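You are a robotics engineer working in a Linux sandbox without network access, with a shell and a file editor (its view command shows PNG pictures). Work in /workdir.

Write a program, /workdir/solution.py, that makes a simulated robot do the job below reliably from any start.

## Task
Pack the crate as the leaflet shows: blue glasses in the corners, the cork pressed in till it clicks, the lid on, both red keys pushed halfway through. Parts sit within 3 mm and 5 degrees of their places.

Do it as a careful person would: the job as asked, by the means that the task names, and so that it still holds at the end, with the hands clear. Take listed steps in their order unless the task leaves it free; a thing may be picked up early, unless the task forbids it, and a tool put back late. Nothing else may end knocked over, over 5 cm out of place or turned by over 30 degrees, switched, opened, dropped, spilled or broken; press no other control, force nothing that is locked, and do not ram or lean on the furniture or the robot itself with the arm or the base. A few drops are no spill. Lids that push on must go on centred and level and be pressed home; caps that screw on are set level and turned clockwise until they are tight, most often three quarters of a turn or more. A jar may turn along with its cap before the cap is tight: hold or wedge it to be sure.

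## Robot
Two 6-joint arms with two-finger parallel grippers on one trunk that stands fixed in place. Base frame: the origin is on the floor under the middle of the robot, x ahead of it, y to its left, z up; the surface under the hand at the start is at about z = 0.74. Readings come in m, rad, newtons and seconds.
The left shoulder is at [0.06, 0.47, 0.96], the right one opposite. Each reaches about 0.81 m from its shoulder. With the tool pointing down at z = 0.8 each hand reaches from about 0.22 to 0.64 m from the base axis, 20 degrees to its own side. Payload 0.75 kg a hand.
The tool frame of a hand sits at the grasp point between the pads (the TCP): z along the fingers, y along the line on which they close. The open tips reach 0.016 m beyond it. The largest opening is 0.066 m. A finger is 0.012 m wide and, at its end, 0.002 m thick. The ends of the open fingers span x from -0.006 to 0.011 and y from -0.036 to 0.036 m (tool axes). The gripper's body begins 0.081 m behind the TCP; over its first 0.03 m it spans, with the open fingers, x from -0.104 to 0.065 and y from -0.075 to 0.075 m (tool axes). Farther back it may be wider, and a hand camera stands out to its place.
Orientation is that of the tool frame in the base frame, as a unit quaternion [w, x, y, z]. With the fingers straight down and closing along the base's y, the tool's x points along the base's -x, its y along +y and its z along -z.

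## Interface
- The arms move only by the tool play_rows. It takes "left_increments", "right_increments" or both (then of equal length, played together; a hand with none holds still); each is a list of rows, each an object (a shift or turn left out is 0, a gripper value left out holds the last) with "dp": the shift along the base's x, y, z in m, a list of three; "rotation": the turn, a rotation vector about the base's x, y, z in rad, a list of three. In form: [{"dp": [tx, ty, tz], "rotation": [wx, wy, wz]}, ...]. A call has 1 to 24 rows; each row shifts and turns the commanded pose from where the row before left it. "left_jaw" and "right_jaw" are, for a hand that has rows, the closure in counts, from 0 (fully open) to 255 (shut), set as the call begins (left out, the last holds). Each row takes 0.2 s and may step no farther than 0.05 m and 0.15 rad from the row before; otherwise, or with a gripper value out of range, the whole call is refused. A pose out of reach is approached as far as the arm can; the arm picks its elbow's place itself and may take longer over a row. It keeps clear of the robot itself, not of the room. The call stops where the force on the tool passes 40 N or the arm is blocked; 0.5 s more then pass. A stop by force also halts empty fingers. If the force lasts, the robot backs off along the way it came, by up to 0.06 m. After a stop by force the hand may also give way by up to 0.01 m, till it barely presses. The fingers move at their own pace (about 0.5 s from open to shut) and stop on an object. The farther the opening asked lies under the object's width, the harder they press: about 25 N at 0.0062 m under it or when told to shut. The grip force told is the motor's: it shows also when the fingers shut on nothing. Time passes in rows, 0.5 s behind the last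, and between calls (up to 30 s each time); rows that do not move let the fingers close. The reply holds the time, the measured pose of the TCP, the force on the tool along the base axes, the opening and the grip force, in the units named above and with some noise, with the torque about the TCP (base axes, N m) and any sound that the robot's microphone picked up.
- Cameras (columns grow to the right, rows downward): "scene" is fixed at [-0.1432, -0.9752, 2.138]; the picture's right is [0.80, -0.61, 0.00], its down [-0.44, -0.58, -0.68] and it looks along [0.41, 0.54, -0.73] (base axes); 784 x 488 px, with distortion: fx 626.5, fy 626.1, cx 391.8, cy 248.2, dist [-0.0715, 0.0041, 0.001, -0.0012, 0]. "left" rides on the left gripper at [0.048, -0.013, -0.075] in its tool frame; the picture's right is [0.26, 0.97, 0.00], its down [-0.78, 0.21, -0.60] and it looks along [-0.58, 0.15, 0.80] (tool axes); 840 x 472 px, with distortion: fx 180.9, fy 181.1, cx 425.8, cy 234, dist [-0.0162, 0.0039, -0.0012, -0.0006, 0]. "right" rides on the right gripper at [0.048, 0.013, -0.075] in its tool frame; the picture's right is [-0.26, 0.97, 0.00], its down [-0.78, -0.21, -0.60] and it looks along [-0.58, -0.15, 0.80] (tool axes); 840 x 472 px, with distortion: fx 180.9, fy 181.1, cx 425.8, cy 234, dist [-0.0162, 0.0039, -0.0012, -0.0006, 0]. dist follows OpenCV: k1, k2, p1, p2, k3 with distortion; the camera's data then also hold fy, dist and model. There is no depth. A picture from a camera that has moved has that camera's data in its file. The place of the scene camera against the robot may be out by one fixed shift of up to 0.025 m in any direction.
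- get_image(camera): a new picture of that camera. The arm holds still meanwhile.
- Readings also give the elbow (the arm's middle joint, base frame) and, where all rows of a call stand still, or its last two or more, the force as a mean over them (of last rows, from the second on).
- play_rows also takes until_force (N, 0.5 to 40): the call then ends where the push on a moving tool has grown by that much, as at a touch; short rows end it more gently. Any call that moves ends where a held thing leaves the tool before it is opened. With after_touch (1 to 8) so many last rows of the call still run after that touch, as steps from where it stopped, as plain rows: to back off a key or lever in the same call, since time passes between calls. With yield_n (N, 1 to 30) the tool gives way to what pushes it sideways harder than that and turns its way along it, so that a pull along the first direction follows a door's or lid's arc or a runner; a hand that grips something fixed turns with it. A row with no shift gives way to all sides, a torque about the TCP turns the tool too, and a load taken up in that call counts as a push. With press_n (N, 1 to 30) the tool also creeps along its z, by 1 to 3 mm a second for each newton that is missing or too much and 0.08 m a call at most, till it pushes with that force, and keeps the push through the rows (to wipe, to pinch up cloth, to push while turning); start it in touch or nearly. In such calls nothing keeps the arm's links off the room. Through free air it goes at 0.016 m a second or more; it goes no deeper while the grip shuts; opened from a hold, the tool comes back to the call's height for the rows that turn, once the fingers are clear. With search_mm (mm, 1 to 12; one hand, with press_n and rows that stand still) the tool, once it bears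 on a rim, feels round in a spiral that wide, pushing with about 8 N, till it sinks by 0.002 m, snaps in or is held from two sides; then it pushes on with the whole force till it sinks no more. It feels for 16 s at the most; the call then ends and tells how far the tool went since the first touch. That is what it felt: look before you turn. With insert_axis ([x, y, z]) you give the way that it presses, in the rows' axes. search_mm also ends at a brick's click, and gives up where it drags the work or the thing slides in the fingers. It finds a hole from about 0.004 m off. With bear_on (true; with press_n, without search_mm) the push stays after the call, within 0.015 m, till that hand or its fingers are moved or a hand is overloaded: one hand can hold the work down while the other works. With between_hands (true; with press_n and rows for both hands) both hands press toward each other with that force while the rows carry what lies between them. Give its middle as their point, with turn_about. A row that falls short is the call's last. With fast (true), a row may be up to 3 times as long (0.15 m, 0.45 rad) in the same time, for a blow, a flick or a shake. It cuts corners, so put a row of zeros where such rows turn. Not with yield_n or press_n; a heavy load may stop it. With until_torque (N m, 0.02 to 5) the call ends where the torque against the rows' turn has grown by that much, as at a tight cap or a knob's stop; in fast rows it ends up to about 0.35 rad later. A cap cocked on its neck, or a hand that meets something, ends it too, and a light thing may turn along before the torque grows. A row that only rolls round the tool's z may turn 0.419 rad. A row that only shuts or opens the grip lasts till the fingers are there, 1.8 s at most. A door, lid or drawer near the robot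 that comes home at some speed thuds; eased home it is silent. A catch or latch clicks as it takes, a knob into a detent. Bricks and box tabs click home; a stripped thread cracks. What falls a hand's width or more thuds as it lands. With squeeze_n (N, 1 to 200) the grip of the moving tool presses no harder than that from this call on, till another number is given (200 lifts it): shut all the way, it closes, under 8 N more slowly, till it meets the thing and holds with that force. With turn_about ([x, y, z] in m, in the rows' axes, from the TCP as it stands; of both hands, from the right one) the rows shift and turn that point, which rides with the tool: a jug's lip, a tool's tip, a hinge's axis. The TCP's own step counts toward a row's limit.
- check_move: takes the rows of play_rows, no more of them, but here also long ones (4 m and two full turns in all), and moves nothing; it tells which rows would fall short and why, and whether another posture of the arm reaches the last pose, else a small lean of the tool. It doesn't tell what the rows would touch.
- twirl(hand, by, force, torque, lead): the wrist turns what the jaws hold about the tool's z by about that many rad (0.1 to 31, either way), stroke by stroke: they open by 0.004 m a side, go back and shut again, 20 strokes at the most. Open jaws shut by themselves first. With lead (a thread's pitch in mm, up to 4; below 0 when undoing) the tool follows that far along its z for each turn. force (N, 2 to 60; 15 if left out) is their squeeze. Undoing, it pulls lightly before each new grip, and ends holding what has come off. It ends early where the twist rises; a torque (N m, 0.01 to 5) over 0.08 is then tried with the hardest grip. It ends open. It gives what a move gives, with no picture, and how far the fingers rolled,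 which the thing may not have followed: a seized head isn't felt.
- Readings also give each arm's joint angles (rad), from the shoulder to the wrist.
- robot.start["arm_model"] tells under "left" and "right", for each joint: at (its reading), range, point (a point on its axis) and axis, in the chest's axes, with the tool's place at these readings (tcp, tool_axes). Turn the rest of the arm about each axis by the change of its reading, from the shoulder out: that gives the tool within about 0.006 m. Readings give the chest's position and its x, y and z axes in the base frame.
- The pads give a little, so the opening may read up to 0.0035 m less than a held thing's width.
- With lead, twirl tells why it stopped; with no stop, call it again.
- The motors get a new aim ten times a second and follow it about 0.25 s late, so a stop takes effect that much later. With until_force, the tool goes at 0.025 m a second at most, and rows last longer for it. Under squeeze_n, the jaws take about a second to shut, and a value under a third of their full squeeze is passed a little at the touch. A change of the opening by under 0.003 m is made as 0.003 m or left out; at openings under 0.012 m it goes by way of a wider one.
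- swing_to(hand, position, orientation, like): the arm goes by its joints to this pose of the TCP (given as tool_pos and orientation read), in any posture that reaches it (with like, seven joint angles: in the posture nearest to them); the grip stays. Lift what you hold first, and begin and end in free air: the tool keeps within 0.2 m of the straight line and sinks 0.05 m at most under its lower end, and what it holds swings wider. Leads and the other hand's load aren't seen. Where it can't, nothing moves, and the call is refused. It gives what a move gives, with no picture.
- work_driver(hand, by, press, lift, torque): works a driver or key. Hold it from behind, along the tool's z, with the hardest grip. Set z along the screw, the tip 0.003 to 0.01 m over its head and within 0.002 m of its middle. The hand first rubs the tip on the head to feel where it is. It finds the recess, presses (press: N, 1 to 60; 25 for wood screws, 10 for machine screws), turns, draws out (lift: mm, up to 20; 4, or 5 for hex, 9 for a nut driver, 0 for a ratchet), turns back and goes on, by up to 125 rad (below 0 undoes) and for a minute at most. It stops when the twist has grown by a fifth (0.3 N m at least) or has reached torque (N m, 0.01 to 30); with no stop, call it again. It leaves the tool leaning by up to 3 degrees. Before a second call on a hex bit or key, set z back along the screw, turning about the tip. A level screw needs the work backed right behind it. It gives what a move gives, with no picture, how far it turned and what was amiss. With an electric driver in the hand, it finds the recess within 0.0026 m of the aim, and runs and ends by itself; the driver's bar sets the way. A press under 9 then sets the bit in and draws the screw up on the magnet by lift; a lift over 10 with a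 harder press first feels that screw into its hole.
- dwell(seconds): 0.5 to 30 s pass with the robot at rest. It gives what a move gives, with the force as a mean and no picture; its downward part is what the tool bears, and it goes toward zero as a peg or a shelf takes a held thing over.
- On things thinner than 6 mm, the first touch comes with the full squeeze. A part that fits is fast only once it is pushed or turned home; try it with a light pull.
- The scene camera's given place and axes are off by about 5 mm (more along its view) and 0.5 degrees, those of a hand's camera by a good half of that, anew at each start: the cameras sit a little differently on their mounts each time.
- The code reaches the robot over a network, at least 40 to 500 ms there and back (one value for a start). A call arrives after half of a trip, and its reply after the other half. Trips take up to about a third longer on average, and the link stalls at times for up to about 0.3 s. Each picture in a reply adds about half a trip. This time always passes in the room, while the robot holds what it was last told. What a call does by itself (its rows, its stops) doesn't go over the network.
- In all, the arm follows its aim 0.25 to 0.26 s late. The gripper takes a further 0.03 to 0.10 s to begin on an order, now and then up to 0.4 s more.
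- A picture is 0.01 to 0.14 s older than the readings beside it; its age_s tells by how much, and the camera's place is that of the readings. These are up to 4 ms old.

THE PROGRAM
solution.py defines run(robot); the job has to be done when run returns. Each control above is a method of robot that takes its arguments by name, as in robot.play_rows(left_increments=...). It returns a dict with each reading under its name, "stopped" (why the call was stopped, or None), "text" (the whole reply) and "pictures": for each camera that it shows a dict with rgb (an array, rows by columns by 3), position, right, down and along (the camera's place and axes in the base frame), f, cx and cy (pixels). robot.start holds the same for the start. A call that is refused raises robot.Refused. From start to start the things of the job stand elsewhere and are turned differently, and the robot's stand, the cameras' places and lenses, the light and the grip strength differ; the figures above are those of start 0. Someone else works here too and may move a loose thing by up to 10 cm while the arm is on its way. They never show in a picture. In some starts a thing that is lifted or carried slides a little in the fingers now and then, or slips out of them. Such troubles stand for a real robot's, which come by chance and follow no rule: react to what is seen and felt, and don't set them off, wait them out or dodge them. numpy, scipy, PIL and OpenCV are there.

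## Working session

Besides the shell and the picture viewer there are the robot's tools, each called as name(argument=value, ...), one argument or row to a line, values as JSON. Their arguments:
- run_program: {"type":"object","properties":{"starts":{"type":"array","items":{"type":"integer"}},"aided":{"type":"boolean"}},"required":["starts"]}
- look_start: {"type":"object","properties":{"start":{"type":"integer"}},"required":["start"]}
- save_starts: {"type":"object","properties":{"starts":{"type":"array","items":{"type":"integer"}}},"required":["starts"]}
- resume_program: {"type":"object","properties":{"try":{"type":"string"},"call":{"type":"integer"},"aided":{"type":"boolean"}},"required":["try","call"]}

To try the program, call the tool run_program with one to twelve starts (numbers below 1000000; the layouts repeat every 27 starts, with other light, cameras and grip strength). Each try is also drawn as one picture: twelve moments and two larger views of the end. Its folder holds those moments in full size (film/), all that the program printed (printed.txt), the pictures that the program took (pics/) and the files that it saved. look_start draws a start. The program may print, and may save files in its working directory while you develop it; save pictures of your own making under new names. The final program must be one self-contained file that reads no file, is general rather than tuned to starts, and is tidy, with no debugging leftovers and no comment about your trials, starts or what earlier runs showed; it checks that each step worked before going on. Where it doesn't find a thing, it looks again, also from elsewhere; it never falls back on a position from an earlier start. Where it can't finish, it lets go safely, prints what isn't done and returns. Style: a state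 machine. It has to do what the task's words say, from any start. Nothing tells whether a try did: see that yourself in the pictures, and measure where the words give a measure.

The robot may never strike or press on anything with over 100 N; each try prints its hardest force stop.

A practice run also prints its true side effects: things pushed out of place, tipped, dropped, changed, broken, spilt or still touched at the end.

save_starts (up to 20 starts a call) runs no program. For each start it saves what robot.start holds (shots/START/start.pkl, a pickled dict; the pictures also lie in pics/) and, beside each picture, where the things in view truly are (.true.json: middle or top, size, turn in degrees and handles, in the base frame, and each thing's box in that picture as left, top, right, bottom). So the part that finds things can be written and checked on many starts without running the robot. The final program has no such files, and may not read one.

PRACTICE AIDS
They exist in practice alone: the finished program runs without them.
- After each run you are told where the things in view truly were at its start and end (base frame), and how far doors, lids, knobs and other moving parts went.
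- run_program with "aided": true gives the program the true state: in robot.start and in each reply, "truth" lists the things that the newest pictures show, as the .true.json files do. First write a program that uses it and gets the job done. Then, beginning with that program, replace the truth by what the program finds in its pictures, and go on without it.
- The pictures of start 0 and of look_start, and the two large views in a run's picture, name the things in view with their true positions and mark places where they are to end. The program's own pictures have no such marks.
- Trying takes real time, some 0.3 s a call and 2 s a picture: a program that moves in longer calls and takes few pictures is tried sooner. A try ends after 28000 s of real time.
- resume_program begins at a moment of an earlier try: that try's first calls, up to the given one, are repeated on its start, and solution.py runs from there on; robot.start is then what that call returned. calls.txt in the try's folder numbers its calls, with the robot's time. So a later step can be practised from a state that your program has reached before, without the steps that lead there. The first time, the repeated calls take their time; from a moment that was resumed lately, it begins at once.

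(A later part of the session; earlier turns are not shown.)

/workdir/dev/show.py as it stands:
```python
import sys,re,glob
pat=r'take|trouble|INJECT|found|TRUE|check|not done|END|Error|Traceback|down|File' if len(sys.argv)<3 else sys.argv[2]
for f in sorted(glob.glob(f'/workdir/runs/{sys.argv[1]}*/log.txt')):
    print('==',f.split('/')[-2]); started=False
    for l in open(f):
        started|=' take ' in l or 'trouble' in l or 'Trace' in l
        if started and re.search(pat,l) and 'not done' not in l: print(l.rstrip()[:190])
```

```bash
cd /workdir; python dev/show.py 025 'trouble|INJECT|found|END|not done|Traceback' | cut -c1-220 | head -120
```

```text
== 025_start220
  77  26  195 INJECT drop divider with its slots up [535.3 285.7 861.2]
  79  26  199 trouble: injected slip
 104  36  260 found divider with its slots up 0.66 1.0 [511.5 293.7 761.7] 115 False
 156  49  382 trouble: the divider with its slots up is out of reach
 181  58  446 trouble: the divider with its slots up is out of reach
 200  66  488 trouble: the divider with its slots up is out of reach
 220  74  540 trouble: the divider with its slots up is out of reach
 240  82  591 trouble: the divider with its slots up is out of reach
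 261  90  645 trouble: the divider with its slots up is out of reach
 282  98  698 trouble: the divider with its slots up is out of reach
 302 106  751 trouble: the divider with its slots up is out of reach
 303 106  764 END cpu 113.642199489 MB 319
== 025_start221
  18   8   37 trouble: the crate has been moved
  54  25  119 found lid 0.71 0.91 [707.0 -256.4 755.8] 0 False
  54  25  119 found blue glass 0.58 0.82 [535.0 -153.4 778.6] 0 False
  54  25  119 found blue glass 0.53 0.72 [549.3 -351.7 778.4] 1 False
  54  25  119 found blue glass 0.49 0.86 [544.5 -285.5 778.6] 1 False
  54  25  119 found blue glass 0.48 0.95 [539.9 -219.2 778.6] 1 False
  54  25  119 found orange glass 0.58 0.88 [469.6 -157.9 778.6] 0 False
  54  25  119 found orange glass 0.5 0.97 [474.2 -223.8 778.7] 0 False
  54  25  119 found orange glass 0.5 0.98 [484.6 -356.0 778.0] 0 False
  54  25  119 found orange glass 0.44 0.98 [478.9 -290.3 779.2] 1 False
  54  25  119 found flask 0.56 0.65 [453.8 357.3 778.0] 3 False
  54  25  119 found key 0.75 0.89 [634.9 138.6 747.9] 2 False
  54  25  119 found key 0.72 0.98 [376.4 188.2 748.1] 2 False
  54  25  119 found cork 0.77 0.94 [363.5 350.8 749.0] 2 False
 170  54  342 INJECT drop divider with its slots down [600.0 312.2 884.2]
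 172  54  346 trouble: injected slip
 180  56  359 found divider with its slots down 0.78 1.0 [599.3 311.1 783.3] 1 False
 220  66  437 END cpu 47.79024065 MB 327
== 025_start222
 137  39  310 INJECT drop divider with its slots up [472.7 89.6 917.4]
 139  39  314 trouble: injected slip
 151  43  341 found divider with its slots up 0.8 1.0 [472.9 93.0 760.7] 0 False
 191  53  430 END cpu 46.433916145 MB 317
== 025_start224
 151  46  310 INJECT drop divider with its slots down [331.6 -15.4 927.0]
 153  46  314 trouble: injected slip
 166  50  342 found divider with its slots down 0.78 1.0 [329.5 -13.7 811.7] 1 False
 206  60  426 END cpu 51.00691277 MB 314
== 025_start225
  80  26  198 INJECT drop divider with its slots up [357.6 9.8 916.4]
  82  26  203 trouble: injected slip
  94  30  229 found divider with its slots up 0.74 1.0 [357.9 6.8 790.9] 16 False
 175  50  395 END cpu 48.681405356 MB 314
== 025_start226
  87  32  201 found orange glass 0.64 0.91 [522.2 -299.1 778.3] 1 False
 152  44  305 INJECT drop cork [389.8 243.1 845.3]
 154  44  308 trouble: injected slip
 179  54  356 found cork 0.74 0.99 [336.1 203.2 752.4] 94 False
 239  65  480 END cpu 75.799700131 MB 321
== 025_start227
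  18   8   41 trouble: the crate has been moved
  56  25  136 found lid 0.77 0.95 [709.5 -225.2 755.7] 0 False
  56  25  136 found blue glass 0.69 0.78 [540.1 -136.2 778.9] 1 False
  56  25  136 found blue glass 0.64 0.87 [540.1 -201.9 778.1] 0 False
  56  25  136 found blue glass 0.63 0.84 [539.3 -334.6 777.7] 0 False
  56  25  136 found blue glass 0.62 0.93 [539.7 -268.2 777.9] 0 False
  56  25  136 found orange glass 0.65 0.92 [474.7 -135.4 779.3] 0 False
  56  25  136 found orange glass 0.61 0.86 [473.1 -333.2 779.3] 1 False
  56  25  136 found orange glass 0.59 0.89 [473.9 -200.6 779.6] 0 False
  56  25  136 found orange glass 0.57 0.97 [473.9 -266.9 779.2] 0 False
  56  25  136 found flask 0.66 0.92 [364.2 328.7 770.4] 2 False
  56  25  136 found key 0.77 1.0 [318.9 199.7 748.2] 1 False
  56  25  136 found key 0.75 0.99 [381.3 81.1 747.4] 0 False
  56  25  136 found cork 0.75 0.9 [461.9 454.8 750.2] 3 False
 166  47  381 INJECT drop cork [469.8 237.2 905.3]
 168  47  385 trouble: injected slip
 175  49  398 found cork 0.8 1.0 [465.9 239.1 759.9] 3 False
 211  57  474 END cpu 46.376415983 MB 329
== 025_start228
 233  66  508 INJECT drop blue glass [539.9 -94.8 887.2]
 235  66  512 trouble: injected slip
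 243  68  526 found blue glass 0.66 0.74 [539.1 -93.6 779.3] 1 False
 293  78  629 END cpu 47.879386102 MB 322
== 025_start230
 122  38  254 INJECT drop key [336.0 -12.0 891.6]
 124  38  258 trouble: injected slip
 137  42  288 found key 0.77 0.98 [344.0 -58.3 834.6] 90 False
 260  73  498 END cpu 56.445942265 MB 319
== 025_start231
  83  28  212 INJECT drop lid [488.2 -53.0 930.2]
  85  28  216 trouble: injected slip
 117  40  308 found blue glass 0.51 0.76 [539.9 -213.5 778.8] 0 False
 117  40  308 found orange glass 0.38 0.63 [473.2 -147.0 780.3] 1 False
 117  40  308 trouble: no lid is in sight
 137  48  379 trouble: no lid is in sight
 157  56  452 found orange glass 0.63 0.89 [473.8 -147.3 779.8] 0 False
 157  56  452 trouble: no lid is in sight
 179  64  526 found orange glass 0.45 0.94 [340.9 67.5 815.6] 162 False
 183  65  568 trouble: the orange glass is not where it was
 195  69  596 found orange glass 0.53 0.91 [475.3 -148.5 779.0] 1 False
 213  77  659 trouble: no lid is in sight
 233  85  733 trouble: no lid is in sight
 254  93  809 found orange glass 0.56 0.83 [473.3 -147.2 779.6] 0 False
 254  93  809 trouble: no lid is in sight
 255  93  844 END cpu 357.562085422 MB 319
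== 025_start232
 235  66  498 INJECT drop flask [438.1 169.8 952.7]
 237  66  502 trouble: injected slip
 262  76  558 found flask 0.41 0.78 [222.7 108.6 770.3] 7 False
 266  77  578 trouble: the flask is out of reach
 285  85  649 trouble: the flask is out of reach
 306  93  725 trouble: the flask is out of reach
 326 101  799 trouble: the flask is out of reach
 351 110  917 trouble: the flask is out of reach
 370 118  988 trouble: the flask is out of reach
 391 126 1065 trouble: the flask is out of reach
 392 126 1100 END cpu 380.341005255 MB 322
```

```bash
cd /workdir; wc -l src/*.py; cat dev/mode.py
```

```text
    95 src/a_head.py
   108 src/b_shape.py
   251 src/c_view.py
   138 src/d_models.py
   234 src/e_arm.py
    68 src/f_calib.py
   362 src/g_world.py
   329 src/h_plan.py
   259 src/i_scout.py
   516 src/j_job.py
  2360 total
def setup(job):
    g=globals(); g['job']=job
    g['SPEC']={220:([0,1],[('slots up',1,2,0.5)]),221:([0,1,2],[('slots down',1,2,0.7)]),222:([0,1],[('slots up',2,3,0.5)]),
      224:([0,1,2],[('slots down',1,3,0.95)]),225:([0,1],[('slots up',1,3,0.95)]),226:([4,5],[('cork',1,2,0.6)]),227:([4,5],[('cork',1,3,0.5)]),
      228:([0,1,2,3,6,7],[('blue',1,2,0.6)]),230:([14,15,16],[('key',1,3,0.9)]),231:([14],[('lid',1,3,0.6)]),232:([0,1,2,3,4],[('flask',1,3,0.6)])}
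    exec(open('/workdir/dev/inject.py').read(),g)
```

```bash
cd /workdir; : > dev/mode.py; cat src/j_job.py
```

```text
# ---------------------------------------------------------------- the job

WORK_SPOT = flat(0.315, 0.0)  # both hands reach all of the crate here
OFFERS = [(flat(x, 0, CRUISE + 0.04, side * np.pi / 2) @ resting(SLOTS_UP, 45), 0)
          for x in (0.37, 0.42) for side in (-1, 1)]
PATIENCE = 8  # troubles in a row before giving up
MOST_STEPS = 800


class Job:
    """The state machine. Each state is a method that returns the next one."""

    def __init__(self, robot):
        self.robot, self.arms = robot, [Arm(robot, hand) for hand in HANDS]
        self.arms[0].other, self.arms[1].other = self.arms[::-1]
        self.world = World()
        self.pilot, self.planner = Pilot(self.arms, self.world), Planner(self.arms, self.world)
        self.scout = Scout(self.pilot)
        self.todo, self.undone, self.way = places_in_crate(), [], []
        self.plan = self.crate = self.tool = self.retreat = None
        self.troubles = self.redone = self.moves = 0  # since a place was last filled
        self.watched, self.inspections = False, 3
        self.drawn = np.zeros(3)  # how far the rack has been slid
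        self.settling = {arm: np.zeros(3) for arm in self.arms}  # how far a glass ends from its aim, in the tool's axes
        self.state = self.wake

    def run(self):
        for _ in range(MOST_STEPS):
            try:
                self.state = self.state()
            except Exception as trouble:  # a failed step, a refused call or a fit that broke down
                print("trouble:", trouble)
                self.troubles += 1
                self.state = self.recover if self.crate else self.survey
                if self.troubles >= PATIENCE:
                    self.state = self.give_up if self.troubles < PATIENCE + 3 else None
            if self.state is None:
                break
        for place in self.undone + self.todo:
            print(f"not done: the {place.kind.name} is not in its place")

    # -- states: finding things

    def wake(self):
        for arm in self.arms:
            arm.swing(arm.solve(self.pilot.home(arm)))
        return self.survey

    def survey(self):
        views = self.scout.survey(self.troubles * (-1) ** self.troubles * 12 * DEG)
        self.scout.find_missing(self.todo, views)
        self.crate, self.troubles = self.world.one(Kinds.crate), 0
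        return self.choose

    def recover(self):
        """Frees the hands of what is not safely held, and lifts them."""
        for arm in self.arms:
            load, working = self.world.load(arm), self.plan and arm is self.plan.arm
            if load and load.grasp.sliding:
                load.put(levelled(load.pose))
            elif load and not arm.grips(load.grasp.width):
                self.world.forget(load)
            if working and not self.world.load(arm):
                arm.jaws(max(arm.opening, release_opening(self.plan.grasp, self.plan.place)))
            elif working and self.retreat is not None:
                arm.line(self.retreat, 0.006, free=False)
            self.pilot.rise(arm)
        self.retreat = None
        return self.search

    def search(self):
        """Looks again with the free hands: where the trouble was, and if need be over the whole table."""
        def update():
            self.scout.take_stock(views)
            self.scout.find_missing(self.todo, views)
            self.scout.find_fallen(self.todo, views)

        free, views, self.scout.effort = [arm for arm in self.arms if not self.world.load(arm)], [], self.troubles
        spot, turned = self.plan and self.plan.thing.middle, self.troubles // 2 * (-1) ** self.troubles * 12 * DEG
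        for arm in free:
            arm.jaws(FULL_OPENING)
            views += self.scout.look_round(arm, spot, turned) if self.plan and self.troubles else []
        if views:
            update()
        lacking = self.todo and self.todo[0].kind in self.world.missing(self.todo)
        if free and (not views or self.troubles > 1 or lacking):
            views += [view for arm in free for view in self.scout.look_over(arm, turned)]
            update()
        return self.choose

    # -- states: deciding

    def choose(self):
        if not self.todo:
            return self.finish if self.undone else self.tidy
        if self.todo[0].kind is Kinds.lid and self.inspections:
            return self.inspect
        if self.moves > 2 * PATIENCE:
            return self.give_up
        self.plan, self.moves = None, self.moves + 1
        self.plan = self.plan_room() or self.plan_packing()
        if self.plan.thing.parent is self.plan.arm:
            return self.carry if self.plan.place else self.put_down
        return self.approach

    def in_the_way(self, way, pose, shape):
        """Whether a thing at a pose would meet the crate on its way over some stops, or lie too near it at the last."""
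        stops = [self.crate.pose, *way]
        poses = [stepped(a, difference(b, a) * share) for a, b in zip(stops, way) for share in (0.2, 0.4, 0.6, 0.8, 1)]
        near = [gap(CRATE, crate, shape, pose, 0.03) for crate in stops[:1] + poses]
        return near[-1] < 0.025 or min(near) < min(0.012, near[0] - 3 * MM)

    def plan_room(self):
        """The next step in bringing the crate to the work spot, if it is not there and can be drawn there."""
        self.way, here = [], self.crate.pose
        away = size(difference(WORK_SPOT, here)[:2]) > 0.025
        plan = away and self.planner.plan(self.crate, [(WORK_SPOT, 0)], sliding_grasps_of(self.crate))
        if not plan:
            return None
        others = [thing for thing in self.world.apart_from(self.crate) if thing.parent not in (self.crate, *self.arms)]
        ways = [[WORK_SPOT]] + [[flat(x, here[1, 3] * share), WORK_SPOT]
                                for x, share in ((0.37, 1), (0.32, 1), (0.32, 0.5), (here[0, 3], 0))]
        blocked = [([thing for thing in others if self.in_the_way(way, thing.pose, thing.shape)], way) for way in ways]
        things, self.way = min(blocked, key=lambda entry: sum(thing.shape.radius for thing in entry[0]))
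        shifts = (self.plan_shift(thing) for thing in things if thing.shape.radius < 0.05)
        return next(filter(None, shifts), plan)

    def plan_place(self, thing, place):
        """A plan to put a thing in a place. Only a divider that was picked up flat changes hands for it."""
        goals = [(pose, 0) for pose in alike(place.kind, self.crate.pose @ place.pose)]
        grasps = grasps_of(thing) if thing.parent not in self.arms or thing.grasp.edgewise else []
        return self.planner.plan(thing, goals, grasps, place)

    def cost_from(self, thing, pose, planning):
        """The cost of a plan if a thing lay at a pose."""
        local, parent = thing.local, thing.parent
        thing.put(pose)
        plan = planning()
        thing.local, thing.parent = local, parent
        return plan.cost if plan else 20

    def free_spots(self, thing):
        """The best few spots that are free for a thing, each with a cost."""
        spots = []
        for x, y in product((0.27, 0.33, 0.39), (0.2, 0.26, 0.32, 0.38, -0.2, -0.26, -0.32)):
            room = min(other.shape.distance(apply(inverse(other.pose), [(x, y, TABLE + 3 * MM)]))[0]
                       for other in self.world.apart_from(thing))
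            standing = flat(x, y) @ thing.kind.rests[0]
            if room > thing.shape.radius + 0.02 and not self.in_the_way(self.way, standing, thing.shape):
                spots.append((0.1 / room + 4 * size(thing.middle[:2] - (x, y)) + 10 * abs(abs(y) - 0.23), x, y))
        return sorted(spots)[:4]

    def landings(self, thing, poses, outlook):
        """Goals at free spots. The thing comes to rest as in the first pose, also from the others.

        `outlook` plans what follows.
        """
        kind, lying, goals = thing.kind, is_tipped(poses[0]), []
        yaws = np.arange(0, (2 * np.pi if lying else kind.period or 1e-3) - 1e-6, 30 * DEG)
        for (cost, x, y), yaw in product(self.free_spots(thing), yaws):
            spot = flat(x, y, yaw=yaw)
            cost += self.cost_from(thing, spot @ poses[0], outlook) if outlook else 0
            for pose in poses:
                toppling = 4 * size(difference(settled(pose), pose)[3:])
                goals += [(turned @ pose, cost + toppling) for turned in ([spot] if lying else alike(kind, spot))]
        return goals

    def plan_shift(self, thing, place=None):
        """A plan to put a thing at a free spot: upright and handy for a place, or else lying and handy for that.

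        A divider cannot stand alone; it is held out for the other hand instead.
        """
        def plan(goals):
            return self.planner.plan(thing, goals, [] if thing.parent in self.arms else rough_grasps_of(thing))

        kind, side = thing.kind, tilt_of(thing.kind.rests[-1]) / DEG
        tipped = bool(side) and (thing.parent in self.arms or is_tipped(thing.pose))
        tilts = [0] + [20, -20] * tipped + [160, -160] * (tipped and kind is Kinds.key)
        poses = [resting(kind.shape, degrees) for degrees in tilts]
        outlook = place and (lambda: self.plan_place(thing, place))
        upright = OFFERS if tipped and kind.tight and place else self.landings(thing, poses, outlook)
        lying = [flat(0, 0, 0, np.pi * (sign < 0)) @ resting(kind.shape, sign * (side + more))
                 for more, sign in product((0, 20, -20), (1, -1))]
        return plan(upright) or tipped and plan(self.landings(thing, lying, place and (lambda: plan(upright))))

    def plan_draw(self, thing, step):
        """A plan to draw the rack or the lid a step nearer, the way that leaves it most room."""
        arm = min(self.arms, key=lambda arm: size(thing.middle - arm.shoulder))
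        others = [other for other in self.world.apart_from(thing) if other.parent is not thing]
        goals, yaws = [], np.arange(-24, 25, 12) * DEG if thing.kind is Kinds.lid else [0]
        for aside, yaw in product(np.arange(-40, 41, 20) * DEG, yaws):
            shift = -step / np.cos(aside) * about_z(arm.heading(thing.middle) + aside)[:, 0]
            goal = shifted(thing.pose @ flat(0, 0, 0, yaw), shift)
            room = min(gap(thing.shape, goal, other.shape, other.pose, 0.01) for other in others)
            goals.append((goal, aside**2 + yaw**2 + 300 * (0.01 - room)))
        return self.planner.plan(thing, goals, sliding_grasps_of(thing))

    def plan_packing(self):
        """A plan that fills the next place, or else clears it, or else brings a thing for it within reach."""
        def distance(thing):
            return size((thing.middle - apply(self.crate.pose, place.pose[:3, 3]))[:2])

        place = self.todo[0]
        spare = sorted((thing for thing in self.world.apart_from(self.crate) if not thing.place), key=distance)
        loads = [thing for thing in spare if thing.parent in self.arms]
        blocking = [thing for thing in spare if thing.parent is self.crate
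                    and (is_tipped(thing.pose) or distance(thing) < place.kind.shape.high[1] + 0.02)]
        things = loads or blocking[:1] or [thing for thing in spare if thing.kind is place.kind]
        if not things:
            raise Trouble(f"no {place.kind.name} is in sight")
        fitting = [thing for thing in things if thing.kind is place.kind]
        ready = [thing for thing in fitting if not (set(blocking) - {thing} or loads and self.troubles > 2)]
        neighbours = [other for other in spare if other.shape.radius < 0.05 and not loads
                      and 0 < size(other.middle - things[0].middle) < 0.1]
        far = [thing for thing in things[:1] if min(size(thing.middle - arm.shoulder) for arm in self.arms) > 0.6]
        plans = chain((self.plan_place(thing, place) for thing in ready),
                      (self.plan_shift(thing, place if thing in fitting else None)
                       for thing in things if not thing.tight or thing.parent is self.crate),
                      (self.plan_draw(thing.parent, 0.022)
                       for thing in far if thing.parent in self.world.all(Kinds.rack)),
                      (self.plan_draw(thing, 0.04) for thing in far if thing.kind is Kinds.lid),
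                      (self.plan_shift(thing) for thing in neighbours))
        plan = next(filter(None, plans), None)
        if not plan:
            raise Trouble(f"the {things[0].kind.name} is out of reach")
        return plan

    # -- states: taking and moving

    def approach(self):
        """Comes down over the thing, and looks at it twice on the way."""
        arm, thing, grasp = self.plan.arm, self.plan.thing, self.plan.grasp
        tool, views = thing.pose @ grasp.pose, []
        note("take", thing.kind.name, arm.hand, round(self.plan.cost, 1), thing.middle / MM, "lean", round(np.arccos(min(-tool[2, 2], 1)) / DEG), "stretch", round(arm.stretch(tool), 3), "to", self.plan.goal[:3, 3] / MM)
        if thing.parent not in self.arms:
            self.pilot.park(arm.other)
        self.pilot.travel(arm, shifted(tool, 0.06 * upward(tool)), False)
        arm.jaws(grasp.opening)
        for doubt in (1.0, 0.6):
            if views:
                arm.line(shifted(tool, 0.03 * upward(tool)))
            views.append(self.pilot.look(arm))
            if not self.scout.track(thing, views, doubt, 0.33):
                raise Trouble(f"the {thing.kind.name} is not where it was")
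            tool, expected = thing.pose @ grasp.pose, tool
            if size(difference(tool, expected)[3:]) > 30 * DEG or np.isinf(self.planner.pick(arm, thing, grasp)):
                return self.choose
        return self.grip

    def grip(self):
        arm, thing, grasp = self.plan.arm, self.plan.thing, self.plan.grasp
        tool, source, former = thing.pose @ grasp.pose, thing.parent, thing.grasp
        arm.line(shifted(tool, 6 * MM * upward(tool)), 0.008)
        arm.creep(shifted(tool, -3 * MM * EZ * grasp.edgewise), PAD, 1.5 * MM)
        miss = difference(inverse(arm.pose) @ tool @ frame(PAD), frame(PAD))
        arm.jaws(0, grasp.edgewise)
        note("  shut", miss / U, "opening", round(arm.opening / MM, 1), arm.force)
        if not arm.grips(grasp.width):
            self.planner.shunned.append((arm, tool))
            if thing.kind.tight or self.planner.shunned[1:] and thing.shape.radius < 0.05:
                self.world.forget(thing)
            arm.jaws(grasp.opening)
            raise Trouble(f"the fingers missed the {thing.kind.name}")
        thing.origin = thing.pose
        thing.local = frame(PAD) @ nudge(miss * (1, 0, 1, 0, 1, 0)) @ frame(-PAD) @ grasp.held
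        thing.parent, thing.grasp, arm.heard = arm, grasp, ""
        if grasp.sliding:
            return self.drag
        if source in self.arms:
            source.jaws(former.width + 7 * MM)
            source.line(source.pose @ frame(-0.05 * EZ), 0.01)
        if source is self.crate and self.plan.place:
            arm.line(shifted(arm.pose, self.entry), 0.006, free=False)
        arm.line(shifted(arm.pose, 0.025 * upward(arm.pose)), 0.008)
        return self.carry if self.plan.place else self.put_down

    def let_go(self):
        arm = self.plan.arm
        arm.jaws(release_opening(self.plan.grasp, self.plan.place))
        self.retreat = None
        arm.line(shifted(arm.pose, 0.03 * upward(arm.pose)), 0.008)

    def drag(self):
        """Slides a thing over the table."""
        arm, thing = self.plan.arm, self.plan.thing
        for stop in self.way if thing is self.crate else [self.plan.goal]:
            arm.line(shifted(stop @ inverse(thing.local), 1 * MM * EZ), 0.008, free=False)
        thing.put(levelled(thing.pose))
        if thing.kind is Kinds.rack:
            self.drawn += difference(thing.pose, thing.origin)[:3] * (1, 1, 0)
        self.let_go()
        if not self.scout.track(thing, self.pilot.look_at(arm, thing.middle, 0.24), 4):
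            raise Trouble(f"the {thing.kind.name} is not where it was put")
        thing.put(levelled(thing.pose))
        if thing is self.crate and len(self.scout.calibration.landmarks) < 2:
            self.scout.recalibrate(thing)
            if self.world.missing(self.todo):
                return self.search
        return self.choose

    def put_down(self):
        """Sets the thing in hand on the table; a goal in the air is where the other hand takes it."""
        arm, thing, goal = self.plan.arm, self.plan.thing, self.plan.goal
        tool = goal @ inverse(thing.local)
        self.pilot.park(arm.other)
        self.pilot.travel(arm, tool)
        if goal[2, 3] > CRUISE:
            return self.choose
        arm.line(shifted(tool, 0.012 * EZ))
        arm.creep(tool, thing.local[:3, 3], 4 * MM)
        note("  down", difference(goal, thing.pose) / U, arm.opening / MM, arm.force)
        thing.put(squared(thing.kind, settled(goal)))
        self.let_go()
        if not self.scout.track(thing, [self.pilot.look(arm)], 1.5):
            raise Trouble(f"the {thing.kind.name} is not where it was put")
        return self.choose

    # -- states: packing

    @property
    def entry(self):
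        return self.crate.pose[:3, :3] @ self.plan.place.entry

    def seat(self, crate):
        """Where the part in hand is to end, with the crate at a pose."""
        pose, kind = self.plan.place.pose, self.plan.place.kind
        if kind is Kinds.cork:
            pose = flat(*self.world.one(Kinds.flask).local[:2, 3], pose[2, 3])
        return nearest_alike(kind, crate @ pose, self.plan.goal)

    def both_views(self):
        return [self.pilot.look(arm) for arm in [self.plan.arm] + [self.plan.arm.other] * self.watched]

    def measure_hold(self, doubt):
        """Looks how the part sits in the fingers, and works out the tool's pose at which it will be seated."""
        arm, thing = self.plan.arm, self.plan.thing
        if not arm.grips(thing.grasp.width):
            raise Trouble(f"the {thing.kind.name} has slipped from the fingers")
        spread, views = np.array([2.5 * MM, 0.5 * MM, 2.5 * MM, 1 * DEG, 3 * DEG, 1 * DEG]), self.both_views()
        for factor in (doubt, 2.5, 4):
            crate = self.scout.compare(thing, views, arm.pose @ frame(PAD), factor * spread)
            if crate is not None:
                self.tool = self.seat(crate) @ inverse(thing.local)
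                return
        raise Trouble(f"the {thing.kind.name} does not show in the fingers")

    def to_go(self):
        """How far the part in hand still is from its seat, along its way in."""
        return difference(self.plan.thing.pose, self.tool @ self.plan.thing.local)[:3] @ unit(self.entry)

    def carry(self):
        """Brings the part over its place, and the other hand's camera to where it can watch."""
        arm, thing, watcher = self.plan.arm, self.plan.thing, self.plan.arm.other
        tool = self.seat(self.crate.pose) @ inverse(thing.local)
        hover = shifted(tool, self.entry + 9 * MM * EZ)
        self.pilot.park(watcher)
        self.pilot.travel(arm, shifted(hover, 0.012 * EZ))
        self.watched = thing.shape is not GLASS and self.pilot.post(watcher, thing, [hover, tool, arm.pose])
        note("  watcher", self.watched, watcher.pose[:3, 3] / MM, watcher.pose[:3, 2])
        self.measure_hold(1.0)
        return self.lower if thing.shape is GLASS else self.enter

    def enter(self):
        """Lines the part up at the brink of its place and starts it in; tries anew if it catches."""
        arm, thing, entry = self.plan.arm, self.plan.thing, self.entry
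        upright, depth = entry[2] > size(entry) / 2, min(9 * MM, 0.7 * size(entry)) + 4 * MM * (thing.kind is Kinds.key)
        for attempt in range(1, 5):
            arm.line(shifted(self.tool, entry + 9 * MM * EZ), 0.012)
            self.measure_hold(0.5)
            brink = shifted(self.tool, entry + 2.5 * MM * EZ * upright)
            arm.creep(brink, thing.local[:3, 3], lever=0.01 + thing.shape.radius * bool(thing.kind.period))
            note("  brink", difference(thing.pose, brink @ thing.local) / U, arm.force)
            self.retreat, before = shifted(arm.pose, 4 * MM * unit(entry)), thing.local
            if upright:
                arm.creep(shifted(self.tool, entry - depth * EZ), thing.local[:3, 3], 3 * MM, 0)
            else:
                onward = (size(entry) - depth - self.to_go()) * unit(entry)
                arm.line(shifted(arm.pose, onward), 0.003, free=False, sag=2 * MM * attempt)
            if thing.kind.period:
                self.measure_hold(0.7)
            note("  probe", difference(thing.pose, shifted(self.tool, entry - depth * unit(entry)) @ thing.local) / U, arm.force)
            turned = size(difference(thing.local, before)[3:])
            if self.to_go() < size(entry) - depth + 4 * MM and turned < (1.5 if upright else 6) * DEG:
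                return self.press if thing.kind is Kinds.cork else self.push if thing.kind.period else self.lower
            arm.line(self.retreat, 0.006, free=False)
            arm.line(shifted(self.tool, entry + 0.03 * EZ))
        raise Trouble(f"the {thing.kind.name} does not go in")

    def push(self):
        """Slides a guided part home."""
        arm, thing = self.plan.arm, self.plan.thing
        arm.line(shifted(self.tool, -1 * MM * EZ), 0.005, free=False)
        for _ in range(4 * (thing.kind is Kinds.key)):
            self.measure_hold(0.7)
            note("  pushed", difference(thing.pose, self.tool @ thing.local) / U, arm.force)
            if abs(self.to_go()) < 1.3 * MM:
                break
            arm.line(shifted(arm.pose, -self.to_go() * unit(self.entry)), 0.003, free=False)
        return self.release

    def lower(self):
        """Stands a loose part in the middle of its cell."""
        arm, thing = self.plan.arm, self.plan.thing
        if thing.shape is GLASS:
            arm.line(shifted(self.tool, self.entry + 0.035 * EZ))
        arm.line(shifted(self.tool, 9 * MM * EZ), 0.008)
        self.measure_hold(0.6)
        allowance = self.tool[:3, :3] @ self.settling[arm] * (1, 1, 0) * (thing.shape is GLASS)
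        arm.creep(shifted(self.tool, -0.3 * MM * EZ - allowance), thing.local[:3, 3], 0.7 * MM, 0)
        return self.release

    def press(self):
        """Presses the cork, harder each time, till it is heard to snap in; it is then one with the flask."""
        arm, cork, flask = self.plan.arm, self.plan.thing, self.world.one(Kinds.flask)
        for force in (9, 14, 20, 27, 0):
            if any(sound in arm.heard for sound in ("snap", "click")):
                break
            if self.to_go() < -5 * MM:
                self.let_go()
                raise Trouble("the fingers have slid down the cork")
            if not force:
                raise Trouble("the cork does not click")
            arm.press(force, cork.local[:3, 3])
            note("  pressed", force, difference(cork.pose, self.tool @ cork.local) / U, arm.force, arm.heard)
        self.world.things = self.world.apart_from(cork, flask)
        self.todo[0] = flask.place._replace(kind=Kinds.corked)
        corked = self.world.add(Kinds.corked, cork.local @ frame((0, 0, -CORK_SEAT * MM)), arm)
        self.plan = self.plan._replace(thing=corked, place=self.todo[0])
        return self.release

    def release(self):
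        thing, seat = self.plan.thing, self.seat(self.crate.pose)
        note("  seated", difference(thing.pose, self.tool @ thing.local) / U, self.plan.arm.force, round(self.plan.arm.opening / MM, 1))
        thing.put(seat if thing.kind.tight else frame((*thing.pose[:2, 3], seat[2, 3]), seat[:3, :3]), self.crate)
        thing.place, thing.astray = self.todo.pop(0), False
        self.let_go()
        return self.check

    def verify(self, thing, views, tolerance):
        """Measures a packed thing; its place is opened again if it is not there, or not true enough."""
        def measured(shift, height, tilt):
            doubts = np.r_[shift, shift, height, [tilt] * 3]
            return self.scout.compare(thing, views, frame(thing.middle), doubts) is not None

        def miss():
            return difference(thing.local @ frame(thing.shape.middle), seat @ frame(thing.shape.middle))

        place, tight = thing.place, thing.kind.tight
        spread = np.array([0.6 * MM, 1.2 * MM, 0.3 * DEG] if tight else [1.5 * MM, 0.8 * MM, 1 * DEG])
        shows = measured(*spread) or measured(*3 * spread)
        seat = nearest_alike(thing.kind, place.pose, thing.local)
        seated = shows and abs(miss()[2]) < 3 * MM and size(miss()[3:]) < 4 * DEG
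        note("  check0", thing.kind.name, shows, miss() / U)
        if seated and not thing.kind.period:
            thing.local = shifted(seat, miss()[:3] * (1, 1, 0))
            measured(1.5 * MM, 0.1 * MM, 0.15 * DEG)
        note("  check", thing.kind.name, shows, miss() / U)
        if seated and size(miss()[:2]) < (3 * MM if tight else tolerance):
            thing.local = seat if tight else thing.local
            return True
        thing.place = None
        self.todo.insert(0, place)
        if not shows:
            self.world.forget(thing)
            raise Trouble(f"the {thing.kind.name} does not show in its place")
        return False

    def check(self):
        arm, thing, place = self.plan.arm, self.plan.thing, self.plan.place
        good = self.verify(thing, self.both_views(), min(1.9 + 0.25 * self.redone, 2.8) * MM)
        if thing.shape is GLASS:
            miss = thing.middle - apply(self.crate.pose @ place.pose, GLASS.middle)
            self.settling[arm] += 0.3 * self.tool[:3, :3].T @ (miss * (1, 1, 0)).clip(-2.5 * MM, 2.5 * MM)
        if good:
            self.troubles = self.redone = self.moves = 0
            self.planner.shunned = []
        else:
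            self.redone += 1
        return self.choose

    def inspect(self):
        """Looks over the flask and the glasses once more before the lid hides them."""
        views = [view for arm in self.arms[::-1] for view in self.pilot.look_at(arm, self.crate.middle, 0.2)]
        results = [self.verify(thing, views, 2.7 * MM)
                   for thing in self.world.all(Kinds.corked, Kinds.blue, Kinds.orange) if thing.place]
        self.inspections = 0 if all(results) else self.inspections - 1
        return self.choose

    # -- states: ending

    def tidy(self):
        """Slides the rack back if it has been drawn far from where it stood."""
        rack, self.plan, self.moves = self.world.one(Kinds.rack), None, self.moves + 1
        if size(self.drawn) > 0.035 and self.moves <= 3:
            goals = [(shifted(rack.pose, -share * self.drawn), 5 * (1 - share)) for share in (1, 0.75, 0.5)]
            self.plan = self.planner.plan(rack, goals, sliding_grasps_of(rack))
        return self.approach if self.plan else self.finish

    def give_up(self):
        """Puts down what is in the hands."""
        self.undone, self.todo = self.undone + self.todo, []
        self.recover()
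        for load in filter(None, map(self.world.load, self.arms)):
            self.plan = self.plan_shift(load) or self.planner.plan(load, [(load.origin, 0)], [])
            if self.plan:
                return self.put_down
        return self.finish

    def finish(self):
        for arm in self.arms:
            self.pilot.park(arm)
        return None


def run(robot):
    Job(robot).run()
```

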